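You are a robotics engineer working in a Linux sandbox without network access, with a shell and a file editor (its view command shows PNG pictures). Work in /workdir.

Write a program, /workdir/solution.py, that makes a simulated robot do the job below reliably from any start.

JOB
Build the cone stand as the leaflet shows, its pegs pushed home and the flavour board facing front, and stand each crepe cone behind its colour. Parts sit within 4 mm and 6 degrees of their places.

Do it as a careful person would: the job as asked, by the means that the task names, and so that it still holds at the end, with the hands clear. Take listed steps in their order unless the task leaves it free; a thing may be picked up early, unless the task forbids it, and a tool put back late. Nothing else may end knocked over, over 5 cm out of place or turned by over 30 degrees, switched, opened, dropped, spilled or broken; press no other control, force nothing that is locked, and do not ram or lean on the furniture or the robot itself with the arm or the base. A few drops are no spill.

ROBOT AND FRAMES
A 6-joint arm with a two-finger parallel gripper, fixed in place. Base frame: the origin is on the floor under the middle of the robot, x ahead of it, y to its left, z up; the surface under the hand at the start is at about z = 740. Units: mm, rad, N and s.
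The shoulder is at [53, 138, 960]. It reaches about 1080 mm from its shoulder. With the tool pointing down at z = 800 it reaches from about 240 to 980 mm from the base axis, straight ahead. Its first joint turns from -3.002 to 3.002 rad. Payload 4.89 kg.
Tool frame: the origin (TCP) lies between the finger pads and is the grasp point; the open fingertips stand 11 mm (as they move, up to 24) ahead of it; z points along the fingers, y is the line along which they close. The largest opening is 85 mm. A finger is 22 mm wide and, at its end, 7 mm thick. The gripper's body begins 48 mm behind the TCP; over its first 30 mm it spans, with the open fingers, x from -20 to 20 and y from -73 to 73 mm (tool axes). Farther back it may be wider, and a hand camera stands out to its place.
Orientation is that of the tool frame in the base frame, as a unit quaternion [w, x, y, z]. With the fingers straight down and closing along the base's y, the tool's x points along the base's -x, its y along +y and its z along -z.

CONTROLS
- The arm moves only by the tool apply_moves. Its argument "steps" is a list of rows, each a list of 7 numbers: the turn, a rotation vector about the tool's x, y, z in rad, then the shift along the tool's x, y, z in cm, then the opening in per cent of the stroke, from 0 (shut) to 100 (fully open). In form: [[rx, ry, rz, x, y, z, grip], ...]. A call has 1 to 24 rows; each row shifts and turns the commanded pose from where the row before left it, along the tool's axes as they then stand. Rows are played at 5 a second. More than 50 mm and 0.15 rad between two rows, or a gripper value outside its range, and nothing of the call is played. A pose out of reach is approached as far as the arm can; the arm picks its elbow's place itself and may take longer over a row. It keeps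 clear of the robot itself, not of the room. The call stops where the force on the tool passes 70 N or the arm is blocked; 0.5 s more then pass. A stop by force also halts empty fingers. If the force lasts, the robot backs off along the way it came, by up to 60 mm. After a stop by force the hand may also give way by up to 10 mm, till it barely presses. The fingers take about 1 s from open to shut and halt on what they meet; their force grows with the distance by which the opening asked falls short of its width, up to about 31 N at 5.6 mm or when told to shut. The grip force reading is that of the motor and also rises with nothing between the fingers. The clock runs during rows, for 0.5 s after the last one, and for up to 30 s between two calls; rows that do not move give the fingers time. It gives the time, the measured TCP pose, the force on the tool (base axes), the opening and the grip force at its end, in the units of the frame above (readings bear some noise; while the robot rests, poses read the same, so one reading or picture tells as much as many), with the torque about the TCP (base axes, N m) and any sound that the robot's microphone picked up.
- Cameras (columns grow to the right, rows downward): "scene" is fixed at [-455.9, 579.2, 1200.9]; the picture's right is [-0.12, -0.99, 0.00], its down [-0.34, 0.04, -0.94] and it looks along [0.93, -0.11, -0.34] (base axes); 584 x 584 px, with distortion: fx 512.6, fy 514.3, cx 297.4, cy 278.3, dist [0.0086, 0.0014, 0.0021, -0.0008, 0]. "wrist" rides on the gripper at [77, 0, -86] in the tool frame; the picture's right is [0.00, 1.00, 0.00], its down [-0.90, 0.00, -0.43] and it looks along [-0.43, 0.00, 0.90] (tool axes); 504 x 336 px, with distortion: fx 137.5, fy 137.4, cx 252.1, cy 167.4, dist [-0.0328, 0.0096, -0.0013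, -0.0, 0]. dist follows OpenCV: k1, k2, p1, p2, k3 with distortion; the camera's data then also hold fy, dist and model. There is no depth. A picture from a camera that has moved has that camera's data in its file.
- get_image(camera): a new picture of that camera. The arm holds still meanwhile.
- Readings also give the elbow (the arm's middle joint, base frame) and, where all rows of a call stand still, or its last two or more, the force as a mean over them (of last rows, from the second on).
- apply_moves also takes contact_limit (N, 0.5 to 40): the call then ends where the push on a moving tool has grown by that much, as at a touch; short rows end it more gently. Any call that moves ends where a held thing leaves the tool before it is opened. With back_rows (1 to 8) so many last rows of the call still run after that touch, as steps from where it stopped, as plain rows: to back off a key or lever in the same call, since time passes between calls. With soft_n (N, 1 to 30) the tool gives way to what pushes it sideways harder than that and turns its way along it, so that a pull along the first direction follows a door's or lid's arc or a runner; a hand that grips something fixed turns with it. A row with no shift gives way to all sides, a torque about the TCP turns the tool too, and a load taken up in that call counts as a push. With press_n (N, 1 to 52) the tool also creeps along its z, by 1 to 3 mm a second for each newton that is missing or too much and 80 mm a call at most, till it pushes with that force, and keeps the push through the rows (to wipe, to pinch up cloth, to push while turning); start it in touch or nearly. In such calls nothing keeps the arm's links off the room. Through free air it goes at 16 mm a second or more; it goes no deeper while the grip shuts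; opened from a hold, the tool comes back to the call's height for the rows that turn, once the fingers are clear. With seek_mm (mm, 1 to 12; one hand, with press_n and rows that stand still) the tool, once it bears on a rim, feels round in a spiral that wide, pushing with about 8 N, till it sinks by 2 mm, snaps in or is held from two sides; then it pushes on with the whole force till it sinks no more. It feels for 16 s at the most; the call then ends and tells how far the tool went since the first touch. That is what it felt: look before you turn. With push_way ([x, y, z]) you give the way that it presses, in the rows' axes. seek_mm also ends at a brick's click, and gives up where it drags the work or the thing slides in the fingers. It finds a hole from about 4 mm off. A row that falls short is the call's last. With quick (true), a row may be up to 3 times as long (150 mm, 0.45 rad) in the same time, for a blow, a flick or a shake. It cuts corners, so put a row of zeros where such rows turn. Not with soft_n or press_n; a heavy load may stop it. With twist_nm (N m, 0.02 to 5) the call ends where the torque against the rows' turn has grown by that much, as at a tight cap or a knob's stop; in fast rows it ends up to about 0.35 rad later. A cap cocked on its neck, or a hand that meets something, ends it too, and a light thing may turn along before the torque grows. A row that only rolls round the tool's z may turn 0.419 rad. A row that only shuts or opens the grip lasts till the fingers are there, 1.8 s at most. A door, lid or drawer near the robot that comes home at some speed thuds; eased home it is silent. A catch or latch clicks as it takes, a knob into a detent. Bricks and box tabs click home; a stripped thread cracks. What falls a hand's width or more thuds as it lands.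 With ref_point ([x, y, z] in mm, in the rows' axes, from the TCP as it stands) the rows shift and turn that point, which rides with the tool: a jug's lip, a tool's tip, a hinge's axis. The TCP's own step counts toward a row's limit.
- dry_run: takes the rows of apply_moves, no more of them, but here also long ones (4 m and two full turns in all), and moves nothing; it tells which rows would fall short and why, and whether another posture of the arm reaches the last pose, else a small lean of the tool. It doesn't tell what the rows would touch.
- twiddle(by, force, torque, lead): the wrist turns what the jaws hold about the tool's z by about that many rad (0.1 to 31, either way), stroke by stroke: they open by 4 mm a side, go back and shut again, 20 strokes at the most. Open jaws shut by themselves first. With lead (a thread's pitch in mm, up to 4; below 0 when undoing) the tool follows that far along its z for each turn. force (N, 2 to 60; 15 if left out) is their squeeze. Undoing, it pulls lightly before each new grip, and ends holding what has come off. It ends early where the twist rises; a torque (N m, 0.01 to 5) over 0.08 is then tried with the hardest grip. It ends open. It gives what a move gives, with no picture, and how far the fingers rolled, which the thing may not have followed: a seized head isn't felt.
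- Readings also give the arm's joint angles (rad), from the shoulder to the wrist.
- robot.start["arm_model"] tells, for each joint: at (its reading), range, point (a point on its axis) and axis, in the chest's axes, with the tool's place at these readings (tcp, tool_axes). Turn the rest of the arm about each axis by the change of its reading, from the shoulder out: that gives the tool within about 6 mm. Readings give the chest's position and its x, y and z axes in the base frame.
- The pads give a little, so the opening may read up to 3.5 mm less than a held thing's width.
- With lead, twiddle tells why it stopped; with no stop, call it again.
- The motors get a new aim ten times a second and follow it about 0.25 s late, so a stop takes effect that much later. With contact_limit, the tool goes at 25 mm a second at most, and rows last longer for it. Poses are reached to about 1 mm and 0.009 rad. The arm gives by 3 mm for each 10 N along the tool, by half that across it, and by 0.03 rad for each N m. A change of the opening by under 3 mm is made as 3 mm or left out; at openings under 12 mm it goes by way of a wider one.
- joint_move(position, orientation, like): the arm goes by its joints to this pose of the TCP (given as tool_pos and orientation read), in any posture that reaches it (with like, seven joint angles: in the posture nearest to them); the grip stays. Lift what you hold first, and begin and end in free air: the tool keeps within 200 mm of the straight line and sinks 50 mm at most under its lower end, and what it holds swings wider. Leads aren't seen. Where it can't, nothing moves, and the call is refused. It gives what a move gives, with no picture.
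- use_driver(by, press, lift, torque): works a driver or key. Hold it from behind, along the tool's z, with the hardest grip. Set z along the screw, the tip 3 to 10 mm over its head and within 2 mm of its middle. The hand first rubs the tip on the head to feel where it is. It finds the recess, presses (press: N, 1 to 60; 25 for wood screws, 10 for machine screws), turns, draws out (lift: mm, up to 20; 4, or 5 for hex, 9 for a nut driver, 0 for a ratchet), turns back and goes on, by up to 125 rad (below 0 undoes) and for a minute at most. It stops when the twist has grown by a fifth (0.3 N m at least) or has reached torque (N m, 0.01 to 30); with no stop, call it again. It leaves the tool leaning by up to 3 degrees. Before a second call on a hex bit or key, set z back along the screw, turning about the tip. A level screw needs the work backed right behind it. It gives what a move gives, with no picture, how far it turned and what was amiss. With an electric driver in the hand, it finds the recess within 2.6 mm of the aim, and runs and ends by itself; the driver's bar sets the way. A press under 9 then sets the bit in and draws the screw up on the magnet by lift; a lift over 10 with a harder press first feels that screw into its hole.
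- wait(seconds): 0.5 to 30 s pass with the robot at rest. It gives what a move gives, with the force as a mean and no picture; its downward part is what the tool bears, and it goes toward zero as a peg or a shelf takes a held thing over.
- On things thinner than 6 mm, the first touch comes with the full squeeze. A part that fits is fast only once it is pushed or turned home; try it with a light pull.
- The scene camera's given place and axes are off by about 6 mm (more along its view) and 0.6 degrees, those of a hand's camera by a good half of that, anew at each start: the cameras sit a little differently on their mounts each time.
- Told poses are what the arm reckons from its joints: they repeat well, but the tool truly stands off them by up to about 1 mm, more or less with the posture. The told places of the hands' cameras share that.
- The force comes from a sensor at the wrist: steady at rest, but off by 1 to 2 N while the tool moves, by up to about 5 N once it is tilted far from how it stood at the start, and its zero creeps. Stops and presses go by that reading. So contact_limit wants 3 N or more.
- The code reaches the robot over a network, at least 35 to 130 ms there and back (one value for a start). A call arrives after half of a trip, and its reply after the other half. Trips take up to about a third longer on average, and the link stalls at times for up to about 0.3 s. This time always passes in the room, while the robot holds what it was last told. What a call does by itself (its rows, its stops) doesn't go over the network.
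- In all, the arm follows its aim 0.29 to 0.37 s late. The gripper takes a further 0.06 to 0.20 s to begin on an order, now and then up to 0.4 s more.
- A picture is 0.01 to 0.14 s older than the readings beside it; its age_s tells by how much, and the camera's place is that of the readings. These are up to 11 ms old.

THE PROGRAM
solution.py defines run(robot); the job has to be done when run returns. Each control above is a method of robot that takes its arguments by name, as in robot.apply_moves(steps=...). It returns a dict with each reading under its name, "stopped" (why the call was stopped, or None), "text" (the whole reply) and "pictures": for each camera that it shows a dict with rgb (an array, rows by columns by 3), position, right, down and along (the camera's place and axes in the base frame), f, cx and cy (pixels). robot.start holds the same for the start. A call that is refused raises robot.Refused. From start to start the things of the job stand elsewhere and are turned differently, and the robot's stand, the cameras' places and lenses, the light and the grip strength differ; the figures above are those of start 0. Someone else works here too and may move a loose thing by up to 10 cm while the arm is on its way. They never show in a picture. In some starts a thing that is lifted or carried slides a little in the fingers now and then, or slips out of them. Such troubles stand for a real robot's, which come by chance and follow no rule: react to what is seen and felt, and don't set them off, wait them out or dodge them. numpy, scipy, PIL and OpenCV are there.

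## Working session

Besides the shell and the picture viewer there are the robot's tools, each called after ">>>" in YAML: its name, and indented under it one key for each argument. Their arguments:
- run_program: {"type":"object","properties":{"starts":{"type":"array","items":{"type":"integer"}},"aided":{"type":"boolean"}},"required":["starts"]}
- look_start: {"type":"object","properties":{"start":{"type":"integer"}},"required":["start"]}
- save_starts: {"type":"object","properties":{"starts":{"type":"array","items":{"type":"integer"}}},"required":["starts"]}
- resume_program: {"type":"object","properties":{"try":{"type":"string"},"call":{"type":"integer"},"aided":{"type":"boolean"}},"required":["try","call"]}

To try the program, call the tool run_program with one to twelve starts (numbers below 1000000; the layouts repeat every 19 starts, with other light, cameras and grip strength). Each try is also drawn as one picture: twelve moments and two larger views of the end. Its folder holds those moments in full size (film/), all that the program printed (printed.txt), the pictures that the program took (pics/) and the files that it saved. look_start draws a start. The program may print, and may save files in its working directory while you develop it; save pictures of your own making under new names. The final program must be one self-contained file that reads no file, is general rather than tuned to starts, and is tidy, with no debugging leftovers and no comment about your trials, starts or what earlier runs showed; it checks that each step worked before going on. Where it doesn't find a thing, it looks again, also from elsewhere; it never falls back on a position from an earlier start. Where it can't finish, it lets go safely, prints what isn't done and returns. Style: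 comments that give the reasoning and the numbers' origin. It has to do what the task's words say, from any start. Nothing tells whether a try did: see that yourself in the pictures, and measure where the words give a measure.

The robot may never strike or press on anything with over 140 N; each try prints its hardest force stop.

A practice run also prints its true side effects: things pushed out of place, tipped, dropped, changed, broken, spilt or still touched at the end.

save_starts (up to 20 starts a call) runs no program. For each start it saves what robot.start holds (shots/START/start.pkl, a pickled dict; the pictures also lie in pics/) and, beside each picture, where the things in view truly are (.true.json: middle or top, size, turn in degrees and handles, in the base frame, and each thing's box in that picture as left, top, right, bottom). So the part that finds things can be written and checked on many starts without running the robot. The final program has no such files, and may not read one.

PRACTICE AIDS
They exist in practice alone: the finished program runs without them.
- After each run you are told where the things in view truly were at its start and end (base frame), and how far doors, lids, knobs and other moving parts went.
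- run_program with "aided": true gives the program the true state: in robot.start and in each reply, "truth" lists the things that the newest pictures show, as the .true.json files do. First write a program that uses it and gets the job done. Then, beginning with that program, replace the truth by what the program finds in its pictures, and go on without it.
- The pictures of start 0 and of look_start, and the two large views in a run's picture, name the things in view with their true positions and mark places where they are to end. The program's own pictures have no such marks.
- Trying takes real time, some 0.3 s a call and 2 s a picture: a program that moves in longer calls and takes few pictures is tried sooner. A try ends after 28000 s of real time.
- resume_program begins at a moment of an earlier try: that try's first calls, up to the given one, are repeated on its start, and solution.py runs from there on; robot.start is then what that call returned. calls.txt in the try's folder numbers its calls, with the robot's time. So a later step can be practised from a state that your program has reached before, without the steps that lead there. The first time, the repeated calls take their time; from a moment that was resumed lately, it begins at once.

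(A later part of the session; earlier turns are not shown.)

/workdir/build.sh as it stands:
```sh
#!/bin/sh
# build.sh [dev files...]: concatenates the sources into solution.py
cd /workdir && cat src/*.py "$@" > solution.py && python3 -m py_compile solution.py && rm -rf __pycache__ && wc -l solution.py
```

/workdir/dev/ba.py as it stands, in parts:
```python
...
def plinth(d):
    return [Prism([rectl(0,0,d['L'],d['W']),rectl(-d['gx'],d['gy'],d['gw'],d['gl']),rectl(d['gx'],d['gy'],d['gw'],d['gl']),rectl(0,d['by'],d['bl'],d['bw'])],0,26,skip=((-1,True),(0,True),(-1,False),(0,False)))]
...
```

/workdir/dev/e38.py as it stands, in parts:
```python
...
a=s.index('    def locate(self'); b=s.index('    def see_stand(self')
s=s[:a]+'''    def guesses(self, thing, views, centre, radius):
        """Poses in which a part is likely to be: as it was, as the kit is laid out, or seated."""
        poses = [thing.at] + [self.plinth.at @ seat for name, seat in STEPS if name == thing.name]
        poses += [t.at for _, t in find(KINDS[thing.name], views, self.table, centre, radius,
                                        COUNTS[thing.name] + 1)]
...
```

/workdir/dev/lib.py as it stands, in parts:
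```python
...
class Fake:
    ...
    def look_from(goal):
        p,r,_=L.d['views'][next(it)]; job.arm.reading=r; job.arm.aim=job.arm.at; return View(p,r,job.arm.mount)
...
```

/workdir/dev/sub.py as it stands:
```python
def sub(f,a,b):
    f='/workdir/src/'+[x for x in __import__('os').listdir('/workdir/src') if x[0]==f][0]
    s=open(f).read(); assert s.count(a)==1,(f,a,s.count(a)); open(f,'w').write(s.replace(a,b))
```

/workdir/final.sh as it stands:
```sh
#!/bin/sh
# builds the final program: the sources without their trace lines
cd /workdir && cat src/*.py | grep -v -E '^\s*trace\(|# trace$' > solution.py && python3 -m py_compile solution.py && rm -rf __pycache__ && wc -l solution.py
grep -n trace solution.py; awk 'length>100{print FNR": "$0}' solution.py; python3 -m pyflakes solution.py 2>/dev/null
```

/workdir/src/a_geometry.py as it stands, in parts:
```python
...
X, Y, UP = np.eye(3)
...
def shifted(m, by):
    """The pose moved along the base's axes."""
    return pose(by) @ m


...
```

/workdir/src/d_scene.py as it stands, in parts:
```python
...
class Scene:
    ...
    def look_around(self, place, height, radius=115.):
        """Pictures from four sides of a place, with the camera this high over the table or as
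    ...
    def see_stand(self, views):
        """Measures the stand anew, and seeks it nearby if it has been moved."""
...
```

```bash
cd /workdir && cat > dev/e52.py <<'E'
from sub import sub
sub('f','''    def sits(self, thing, seat, views=None):
        """Whether the part is seen in its seat."""
        if not views:
            views = [self.look_from(shifted(self.arm.aim, 15 * UP))]
            self.see_stand(views)
''','''    def check(self, thing, seat):
        """Whether a part that needs no push is in its seat. One picture is unsure along its line
        of sight, so a doubt is settled from four sides."""
        views = [self.look_from(shifted(self.arm.aim, 15 * UP))]
        self.see_stand(views)
        return self.sits(thing, seat, views) or self.sits(thing, seat, self.look_stand_over())

    def look_stand_over(self):
        views = self.look_around(self.plinth.place, 400)
        self.see_stand(views)
        return views

    def sits(self, thing, seat, views):
        """Whether the part is seen in its seat."""
''')
sub('f','''            views = self.look_around(self.plinth.place, 400)
            self.see_stand(views)
            for thing in exposed:''','''            views = self.look_stand_over()
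            for thing in exposed:''')
sub('f','getattr(self, "press_" + name, self.sits)','getattr(self, "press_" + name, self.check)')
E
cd dev && python3 e52.py; cd ..; sed -n 1,175p src/b_vision.py
```

```text
# --------------------------------------------------------------------------------- pictures

def tool_pose(reading):
    w, x, y, z = reading["orientation"]
    return pose(reading["tool_pos"], Rotation.from_quat([x, y, z, w]).as_rotvec())


class Mount:
    """Where the hand camera sits on the tool (as told, and the error of that), and how it shows
    the green table: as the log ratios of red and of blue to green, and the log of green."""

    def __init__(self):
        self.samples = []
        self.told = np.eye(4)
        self.error = np.eye(4)
        self.green = None

    def learn(self, tool, camera):
        # The tool's orientation is read to three decimals only, so several are averaged.
        if len(self.samples) < 12:
            self.samples.append(inv(tool) @ camera)
            self.told = blend(self.samples)


class View:
    """One picture of the hand camera with all that is needed to project into it."""
    hands = {}

    def __init__(self, picture, reading, mount):
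        self.rgb = np.asarray(picture["rgb"], np.float32)
        self.mount = mount
        axes = np.array([picture["right"], picture["down"], picture["along"]], float).T
        self.told = pose(picture["position"], Rotation.from_matrix(axes).as_rotvec())
        mount.learn(tool_pose(reading), self.told)
        self.focus = np.array([picture["f"], picture.get("fy", picture["f"])])
        # The told centre counts from the picture's corner, indices from a pixel's middle.
        self.centre = np.array([picture["cx"], picture["cy"]]) - .5
        self.dist = np.array(picture.get("dist", np.zeros(5)), float)
        opening = int(round(np.clip(reading["width"], 0, 85)))
        if opening not in View.hands:
            View.hands[opening] = hand_shape(opening)
        self.hand = View.hands[opening]
        self.layers = None

    @property
    def camera(self):
        return self.told @ self.mount.error

    @property
    def tool(self):
        return self.told @ inv(self.mount.told)

    @property
    def eye(self):
        return self.camera[:3, 3]

    def pixels(self, points, camera=None):
        """Projects base-frame points; those behind or far beside the lens land outside."""
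        local = put(inv(self.camera if camera is None else camera), points)
        depth = np.maximum(local[..., 2], 1e-3)
        x, y = (local[..., 0] / depth).clip(-4, 4), (local[..., 1] / depth).clip(-4, 4)
        k1, k2, p1, p2, k3 = self.dist
        r2 = x * x + y * y
        gain = 1 + r2 * (k1 + r2 * (k2 + r2 * k3))
        bent = np.stack([x * gain + 2 * p1 * x * y + p2 * (r2 + 2 * x * x),
                         y * gain + p1 * (r2 + 2 * y * y) + 2 * p2 * x * y], -1)
        return np.where(local[..., 2:] > 10, bent * self.focus + self.centre, -99.)

    def shows(self, points, things=(), margin=6):
        """Which points are in the picture and hidden neither by the hand nor by the things."""
        uv = self.pixels(points)
        size = np.array(self.rgb.shape[1::-1])
        seen = ((uv > margin) & (uv < size - margin)).all(1)
        for shape, at in [(self.hand, self.tool)] + [(t.shape, t.at) for t in things]:
            if seen.any():
                back = inv(at)
                seen[seen] = ~shape.hides(put(back, points[seen]), put(back, self.eye))
        return seen

    def tints(self):
        """Each pixel's log ratios of red and of blue to green, and the log of its green; and
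        which pixels are bright enough for these to be sure."""
        red, green, blue = cv2.split(np.log(cv2.GaussianBlur(self.rgb, (0, 0), .6) + 4))
        return np.dstack([red - green, blue - green, green]), green > np.percentile(green, 90) - 1.2

    def greenest(self):
        """The tint of the greenest surface that fills a hundredth of the picture. No fixed bound
        would do, as a colour cast can make the grey wall half as green as the table."""
        tint, lit = self.tints()
        green = cv2.erode(np.where(lit, np.minimum(-tint[..., 0], -tint[..., 1]), -1), None)
        return np.median(tint[green > np.percentile(green, 99) - .08], 0)

    def colours(self):
        """Maps of how well each pixel fits each material, and of where the hand is not.

        Tints are taken against that of the table in the same picture, which cancels the
        exposure and the colour cast."""
        if self.layers is None:
            tint, lit = self.tints()
            table = lit & (norm(tint[..., :2] - self.mount.green[:2], 2) < .1)
            base = np.median(tint[table], 0) if table.sum() > 1500 else self.mount.green
            red, blue, light = cv2.split(np.float32(tint - base))

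            def over(value, low, high):
                return np.clip((value - low) / (high - low), 0, 1)

            # Where the red channel is at its limit, lit wood looks paler than it is.
            glare = over(tint[..., 0] + tint[..., 2], np.log(235), np.log(255))
            wood = (over(red + .15 * glare, .22, .34) * over(red, .9, .7)
                    * over(blue - .07 * glare, .03, -.05))
            self.layers = {
                "free": self.unhidden(),
                "green": (over(red + .15 * glare, .24, .14) * over(blue, .25, .15)
                          * over(light, -1.6, -1.1)),
                "wood": wood * over(light, -1.5, -1),
                "pale": wood * over(light, -.15, .15),
                "walnut": (over(red, .28, .37) * over(blue, -.16, -.06) * over(light, .25, .05)
                           * over(light, -1.3, -.9)),
                "white": (over(red, .08, .16) * over(red, .42, .34) * over(blue, -.06, .04)
                          * over(blue, .4, .3) * over(light, -.1, .3)),
                "blue": over(blue - red, .25, .5) * over(blue, .15, .35),
                # These two hold in the hand's shadow too. A crepe is yellower than any wood.
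                "cream": (over(red, .08, .16) * over(red, .5, .42) * over(blue, -.2, -.1)
                          * over(blue, .4, .3)),
                "crepe": over(red, .3, .4) * over(blue, -.13, -.23),
                "tint": np.dstack([red, blue, light])}
        return self.layers

    def rays(self):
        """The lines of sight of every fourth pixel, in the base frame."""
        rows, columns = self.rgb.shape[:2]
        grid = np.stack(np.meshgrid(np.arange(1.5, columns, 4), np.arange(1.5, rows, 4)), -1)
        flat = (grid - self.centre) / self.focus
        r2 = (flat ** 2).sum(2, keepdims=True)
        flat /= 1 + r2 * (self.dist[0] + r2 * self.dist[1])
        return np.dstack([flat, np.ones_like(r2)]) @ self.camera[:3, :3].T

    def widened(self, coarse):
        """A mask over the rays, shrunk by one of them and brought to the picture's size."""
        return cv2.resize(cv2.erode(coarse.astype(np.float32), np.ones((3, 3))),
                          self.rgb.shape[1::-1])

    def unhidden(self):
        far = put(inv(self.tool), self.eye + 300 * self.rays())
        hidden = self.hand.hides(far.reshape(-1, 3), put(inv(self.tool), self.eye))
        return self.widened(~hidden.reshape(far.shape[:2]))

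    def sample(self, layer, points):
        uv = self.pixels(points).astype(np.float32)
        if uv.ndim == 2:
            return self.sample(layer, np.asarray(points)[None])[0]
        return cv2.remap(self.colours()[layer], uv[..., 0], uv[..., 1], cv2.INTER_LINEAR)

    def edges_near(self, points, directions, reach):
        """For points on a shape's edges: the picture's best edge within reach (pixels) of
        each, the normal along which it was sought, and how much it can be trusted."""
        uv = self.pixels(points)
        along = self.pixels(points + .5 * directions) - uv
        along /= norm(along, 1)[:, None] + 1e-9
        normal = np.c_[-along[:, 1], along[:, 0]]
        steps = np.arange(-reach - 2, reach + 2.01, .25)
        strip = (uv[:, None, None] + steps[:, None, None] * normal[:, None, None]
                 + np.array([-1., 0, 1])[:, None] * along[:, None, None])
        strip = strip.reshape(len(uv), -1, 2).astype(np.float32)
        profile = cv2.remap(self.rgb, strip[..., 0], strip[..., 1], cv2.INTER_CUBIC)
        profile = profile.reshape(len(uv), len(steps), 3, 3).mean(2)
        slope = 4 * norm(gaussian_filter1d(profile, 1.8, axis=1, order=1), 2)
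        peak = np.zeros_like(slope)
        peak[:, 1:-1] = (slope[:, 1:-1] >= slope[:, :-2]) & (slope[:, 1:-1] > slope[:, 2:])
        # Near edges are preferred, lest a strong neighbour take the place of a weak one.
        merit = (peak * (abs(steps) <= reach) * np.minimum(slope, 45)
                 * np.exp(-.5 * (steps / (.6 * reach)) ** 2))
        i, k = np.arange(len(uv)), merit.argmax(1).clip(1, len(steps) - 2)
```

```bash
cd /workdir && sed -n '/^def calibrate/,$p' src/b_vision.py
```

```text
def calibrate(mount, views, thing):
    """Finds the camera's true mount, and the pose and height of a flat thing that was seen with
    the hand turned and tilted in several ways."""
    mount.error, start = np.eye(4), thing.at
    # The mount is told to about 4 mm and 0.007 rad. The table's height is held far tighter than
    # it is told, as some thousand edge points pull at it, all with the same error.
    leeway = [5] * 3 + [.01] * 3 + [10, 10, .25, .1]

    def sighting(view):
        # Till the mount is known, each view puts the thing in a place of its own.
        trials = [thing.copy(start @ level((x, y, 0), yaw)) for x in range(-9, 10, 3)
                  for y in range(-9, 10, 3) for yaw in (-.025, 0, .025)]
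        best = max(trials, key=lambda t: agreement([t], [view]))
        fit([best], [view], (), (4, 4, 4, .005, .005, .03), (2, 1.5, 1.5))
        return best

    def misses(x):
        at, error = start @ level(x[6:9], x[9]), pose(x[:3], x[3:6])
        return np.concatenate([
            ((view.pixels(put(at, points), view.told @ error) - uv) * normal).sum(1)
            for view, points, uv, normal, _ in found])

    x, sightings = np.zeros(len(leeway)), [sighting(view) for view in views]
    for scale in (6, 2, 1.5, 1.5):
        found = [match(view, seen, (), min(scale, 2)) for view, seen in zip(views, sightings)]
        found = [(view, *f) for view, f in zip(views, found) if f]
        if found:
            x = solve(misses, np.concatenate([f[4] for f in found]), x, leeway, scale)
        mount.error, thing.at = pose(x[:3], x[3:6]), start @ level(x[6:9], x[9])
        sightings = [thing] * len(views)


# ------------------------------------------------------------------------ finding by colour

def patch(length, width, x=0., y=0.):
    return [oblong(x, y, length, width)]


def border(length, width, gap, depth, x=0., y=0.):
    return [oblong(x, y, length + 2 * (gap + depth), width + 2 * (gap + depth)),
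            oblong(x, y, length + 2 * gap, width + 2 * gap)]


def ring(inner, outer):
    return [circle(0, 0, outer), circle(0, 0, inner)]


def cheek_signs():
    signs = [(z, "wood", .5, patch(6, 130)) for z in (40, 75)]
    for z, y, length in ((SHOULDERS[0], -60, 18), (SHOULDERS[0], -12, 20), (122, -TENON_Y, 20),
                         (SHOULDERS[1], 12, 20), (SHOULDERS[1], 60, 18), (162, TENON_Y, 20)):
        signs += [(z, "pale", .25, patch(6, length, 0, y)),
                  (z, "pale", -.25, [oblong(0, y, 26, length), oblong(0, y, 14, length)])]
    return signs


class Kind:
    """How a kind of part is known from above. Each sign is a height over the part's foot, a
    material, a weight and the area in which that material is wanted (or, below 0, not)."""

    def __init__(self, name, shape, foot, sunk, cell, turns, symmetry, apart, least, signs):
        self.name, self.shape, self.foot, self.sunk, self.cell = name, shape, foot, sunk, cell
        self.yaws = np.arange(turns) * 2 * np.pi / symmetry / turns
        self.apart, self.least, self.signs = apart, least, signs
        self.radius = max(norm(s[3][0], 1).max() for s in signs)


SHELF_HOLES = [circle(x, 0, 17) for x in (-HOLE_PITCH, 0, HOLE_PITCH)]
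KINDS = {kind.name: kind for kind in (
    Kind("plinth", PLINTH, 0, 0, 4, 60, 2, 150, .4,
         [(PLINTH_TOP, "walnut", 1, patch(276, 176)),
          (PLINTH_TOP, "walnut", -.7, border(280, 180, 4, 14))]),
    Kind("shelf", SHELF, 0, 0, 3, 90, 2, 50, .5,
         [(SHELF_THICK, "pale", 1, patch(286, 52) + SHELF_HOLES),
          (SHELF_THICK, "pale", -.6, border(290, 56, 2, 10))]
         + [(SHELF_THICK, "pale", -.2, [circle(x, 0, 13)]) for x in (-HOLE_PITCH, 0, HOLE_PITCH)]),
    Kind("cheek", CHEEK, 4, 17, 2, 120, 1, 30, 1., cheek_signs()),
    Kind("board", BOARD, 4, 17, 2, 90, 2, 100, .35,
         [(BOARD_HEIGHT, "white", 1, patch(176, 6)),
          (BOARD_HEIGHT, "white", -.6, patch(176, 14, 0, 18)),
          (BOARD_HEIGHT, "white", -.6, patch(176, 14, 0, -18)),
          (BOARD_HEIGHT, "white", -.3, border(180, 8, 3, 12)),
          (25, "green", -1, patch(170, 5))]),
    Kind("peg", PEG, 0, 0, 1.5, 36, 1, 30, .7,
         [(15, "blue", .5, patch(14, 14, 10.5)), (7, "blue", .5, patch(17, 7, -8)),
          (10, "green", .5, border(37, 16, 10, 8)), (10, "white", -1, border(37, 16, 10, 8)),
          (7, "blue", -.6, [oblong(-11, 0, 20, 22), oblong(-9.5, 0, 17, 12)]),
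          (10, "blue", -1, border(37, 16, 8, 12))]),
    Kind("leaflet", LEAFLET, 0, 0, 8, 60, 1, 200, .3,
         [(z, "green", -.5, patch(410, 20, 0, z * .56)) for z in (20, 70)]
         + [(z, "white", .5, patch(410, 20, 0, z * .56)) for z in (20, 70, 150)]
         + [(20, "green", .3, patch(24, 24, x, 11)) for x in (-228, 228)]
         + [(0, "white", -.6, patch(410, 16, 0, -14))]),
    Kind("cone", CONE, 4.5, 75, 2, 1, 1, 45, .9,
         [(CONE.TOP - 6, "white", .7, [circle(0, 0, 8)]), (CONE.RIM, "wood", 1, ring(21, 25)),
          (CONE.RIM, "white", -.7, ring(20, 25)), (CONE.RIM, "wood", -.3, ring(29, 35)),
          (CONE.RIM - 30, "green", -1, [circle(0, 0, 18)])]))}


def find(kind, views, floor, centre, radius, count, strictness=1.):
    """The best-looking places for a kind of part that stands on the height floor, within a
    square round centre: a list of (score, thing), the best first."""
    cell = kind.cell
    half = int((radius + kind.radius) / cell) + 1
    axis = np.arange(-half, half + 1) * cell
    grid = np.stack(np.meshgrid(centre[0] + axis, centre[1] + axis, [0.]), -1)[:, :, 0]
    n = cv2.getOptimalDFTSize(len(axis))
    size = int(kind.radius / cell) + 2
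    layers = {}
    for z, material in {sign[:2] for sign in kind.signs}:
        points = grid + (floor + kind.foot + z) * UP
        total, weights = 0., 1e-3
        for view in views:
            # Steep views count most: in them things hide each other least.
            ray = view.eye - points
            weight = view.sample("free", points) * (ray[..., 2] / norm(ray, 2)).clip(0) ** 6
            total, weights = total + weight * view.sample(material, points), weights + weight
        layers[z, material] = np.fft.rfft2((total / weights).astype(np.float32), (n, n))
    best = np.full((n, n), -9, np.float32)
    best_yaw = np.zeros((n, n), np.float32)
    for yaw in kind.yaws:
        masks = {key: np.zeros((2 * size + 1,) * 2, np.float32) for key in layers}
        for z, material, weight, loops in kind.signs:
            mask = np.zeros((2 * size + 1,) * 2, np.uint8)
            # The mask is drawn mirrored, as a product of spectra is a convolution.
            corners = [(size - loop @ level(0, yaw)[:2, :2].T / cell) * 16 for loop in loops]
            cv2.fillPoly(mask, [c.round().astype(np.int32) for c in corners], 255, cv2.LINE_AA, 4)
            masks[z, material] += weight * mask.astype(np.float32) / mask.sum()
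        spectrum = sum(layers[key] * np.fft.rfft2(masks[key], (n, n)) for key in layers)
        score = np.roll(np.fft.irfft2(spectrum, (n, n)), (-size, -size), (0, 1))
        best_yaw[score > best] = yaw
        best = np.maximum(best, score)
    best = best[:len(axis), :len(axis)]
    best[abs(grid[..., :2] - centre[:2]).max(2) > radius] = -9
    found = []
    while len(found) < count and best.max() > strictness * kind.least:
        i = np.unravel_index(best.argmax(), best.shape)
        at = level(grid[i] + (floor + kind.foot) * UP, float(best_yaw[i]))
        found.append((float(best[i]), Thing(kind.name, kind.shape, at, kind.sunk)))
        best[norm(grid - grid[i], 2) < kind.apart] = -9
    return found


# --------------------------------------------------------------------- finding fallen parts

class Ground:
    """A map of the table that tells where nothing stands but parts of the job."""
    CELL, HALF = 5., 300

    def __init__(self, views, height, parts):
        self.height = height
        axis = (np.arange(2 * self.HALF) - self.HALF + .5) * self.CELL
        self.grid = np.stack(np.meshgrid(axis, axis, [height], indexing="ij"), -1)[:, :, 0]
        green = np.max([v.sample("green", self.grid) * v.sample("free", self.grid)
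                        for v in views], 0)
        self.bare = cv2.morphologyEx(np.uint8(green > .5) | self.covered(parts, 5),
                                     cv2.MORPH_OPEN, np.ones((3, 3)))

    def cells(self, points):
        cells = (points[..., :2] / self.CELL + self.HALF).clip(0, 2 * self.HALF - 1).astype(int)
        return cells[..., 0], cells[..., 1]

    def covered(self, things, margin):
        mask = np.zeros(self.grid.shape[:2], np.uint8)
        for thing in things:
            cv2.fillConvexPoly(mask, cv2.convexHull(np.int32(self.cells(thing.skin)).T[:, ::-1]
                                                    .copy()), 1)
        return cv2.dilate(mask, np.ones((margin, margin)))

    def walls(self):
        """The table stands in a corner of the room, with walls at its back and at its right end.
        Gives those two edges, each as its outward normal and its distance from the base axis."""
        _, labels, sizes, _ = cv2.connectedComponentsWithStats(self.bare)
        top = self.grid[(self.bare > 0) & (sizes[labels, cv2.CC_STAT_AREA] > 1000)]
        corners = cv2.boxPoints(cv2.minAreaRect(np.float32(top[:, :2])))
        sides = (corners + np.roll(corners, 1, 0)) / 2
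        normals = sides - corners.mean(0)
        normals /= norm(normals, 1)[:, None]
        return [(normal, normal @ side) for normal, side in zip(normals, sides) if normal[0] > 0]

    def room(self, things):
        """For each cell, its distance from the table's edge and from all that stands on it."""
        free = self.bare * (1 - self.covered(things, 1))
        return self.CELL * cv2.distanceTransform(free, cv2.DIST_L2, 5)


MATERIALS = {"plinth": "walnut", "cheek": "wood", "shelf": "wood", "peg": "blue",
             "board": "white", "rack": "wood", "holder": "wood", "tray": "white"}


def novelty(view, name, things, ground):
    """For each pixel, how likely a part of this kind lies along its ray: 1 where the bare table
    should be seen and isn't, 0 where it is seen, and a half where nothing can be told."""
    layers, rays = view.colours(), view.rays()
    reach = (view.eye[2] - ground.height) / (-rays[..., 2:]).clip(.05)
    likely = .5 + .5 * view.widened(ground.bare[ground.cells(view.eye + reach * rays)])
    for thing in sorted(things, key=lambda t: t.middle[2]):
        uv = view.pixels(thing.skin)
        uv = uv[uv[:, 0] != -99]
        if len(uv):
            mask = cv2.fillConvexPoly(np.zeros(likely.shape, np.uint8),
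                                      cv2.convexHull(np.int32(uv.round())), 1)
            mask = cv2.dilate(mask, np.ones((3, 3))) > 0
            # On a known thing, only a colour other than its own is news.
            own = layers[MATERIALS[thing.name]][mask] if thing.name in MATERIALS else 1
            likely[mask] = .9 - .4 * own
    fits = .5 + .5 * layers[MATERIALS[name]] if name in MATERIALS else 1
    likely = (1 - layers["green"]) * (.5 + (likely - .5) * (2 * fits - 1))
    return np.float32(.5 + (likely - .5) * layers["free"])


def newness(thing, views, maps, others):
    """The mean of the views' novelty maps over the part, as far as they show it."""
    values = []
    for view, likely in zip(views, maps):
        uv = view.pixels(thing.skin[view.shows(thing.skin, others)]).round().astype(int)
        values.extend(likely[uv[:, 1], uv[:, 0]])
    return sum(values) / max(len(values), 1)


def seek(thing, views, maps, floor, centre, radius):
    """Poses of any kind in which the part fills space that all the views' novelty maps show to
    be taken by something new, the best first. Guesses that start from each way of lying, and
    from tumbled poses, are improved by random steps that get ever smaller."""
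    shape, random = thing.shape, np.random.default_rng(0)
    size = np.ptp(shape.skin, axis=0).max()
    cell = radius / 70
    axis = np.arange(-radius, radius, cell)
    heights = np.arange(max(centre[2] - radius, floor), min(centre[2] + radius, floor + 240), cell)
    grid = np.stack(np.meshgrid(centre[0] + axis, centre[1] + axis, heights, indexing="ij"), -1)
    seen = []
    for view, likely in zip(views, maps):
        uv = np.float32(view.pixels(grid.reshape(len(axis), -1, 3)))
        seen.append(cv2.remap(likely, uv[..., 0], uv[..., 1], cv2.INTER_LINEAR, borderValue=.5)
                    .reshape(grid.shape[:3]))
    # Views that tell nothing about a cell are left out of its mean.
    weights = abs(np.array(seen) - .5) + .05
    taken = np.pad(((weights * seen).sum(0) / weights.sum(0) + np.min(seen, 0).clip(0, .5) * 2
                    * np.mean(seen, 0)) / 2, 1)
    corner = grid[0, 0, 0] - cell
    points = shape.skin[random.choice(len(shape.skin), 150)] - shape.middle

    def score(turns, places):
        at = np.einsum("...ij,nj->...ni", turns, points) + places[..., None, :]
        index = np.round((at - corner) / cell).clip(0, np.array(taken.shape) - 1).astype(int)
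        return taken[index[..., 0], index[..., 1], index[..., 2]].mean(-1)

    rests = [level(0, yaw) @ rest for rest in RESTS[thing.name] + [np.eye(4)]
             for yaw in np.arange(8) * np.pi / 4]
    turns = np.array([m[:3, :3] for m in rests] + list(Rotation.random(32, random).as_matrix()))
    odds = np.exp(16 * taken[1:-1, 1:-1, 1:-1].astype(float)).ravel()
    places = grid.reshape(-1, 3)[random.choice(len(odds), (len(turns), 150), p=odds / odds.sum())]
    each = np.arange(len(turns))
    places = places[each, score(turns[:, None], places).argmax(1)]
    for stride in np.geomspace(.25, .015, 40):
        steps = stride * random.normal(size=(len(turns), 30, 6)) * (np.arange(30) > 0)[:, None]
        steps *= random.random(steps.shape) < .5
        tried = (Rotation.from_rotvec(steps[..., :3].reshape(-1, 3)).as_matrix()
                 .reshape(len(turns), -1, 3, 3) @ turns[:, None],
                 places[:, None] + steps[..., 3:] * size / 2)
        scores = score(*tried)
        turns, places = (t[each, scores.argmax(1)] for t in tried)
    found = []
    for i in np.argsort(-scores.max(1)):
        at = pose(places[i], Rotation.from_matrix(turns[i]).as_rotvec()) @ pose(-shape.middle)
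        offsets = [thing.copy(at).offset(other) for other in found]
        if all(norm(shift) > size / 10 or turn > .3 for shift, turn in offsets):
            found.append(at)
    return found
```

```bash
cd /workdir && ./final.sh; python3 - <<'E'
import re,ast,collections
s=open('/workdir/solution.py').read(); t=ast.parse(s)
names=set()
for n in ast.walk(t):
    if isinstance(n,(ast.FunctionDef,ast.ClassDef)): names.add(n.name)
    if isinstance(n,ast.Name) and isinstance(n.ctx,ast.Store): names.add(n.id)
    if isinstance(n,ast.Attribute) and isinstance(n.ctx,ast.Store): names.add(n.attr)
    if isinstance(n,ast.alias): names.add(n.asname or n.name)
print([n for n in names if len(re.findall(r'\b'+re.escape(n)+r'\b',s))<2])
for f in ast.walk(t):
    if isinstance(f,ast.FunctionDef):
        st={n.id for n in ast.walk(f) if isinstance(n,ast.Name) and isinstance(n.ctx,ast.Store)}|{a.arg for a in f.args.args}
        ld={n.id for n in ast.walk(f) if isinstance(n,ast.Name) and isinstance(n.ctx,ast.Load)}
        if st-ld-{'_','self'}: print(f.name,st-ld-{'_','self'})
E
./build.sh dev/hook.py
```

```text
2309 solution.py
1017:         return spare > 0 and norm(links[2] - self.root) > self.FOLDED and abs(roll) < self.ROLL_LIMIT
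['press_peg', 'set_peg', 'run', 'set_shelf', 'set_board', 'press_board', 'set_cheek', 'set_cone']
edges {'eye'}
press_board {'board'}
2446 solution.py
```

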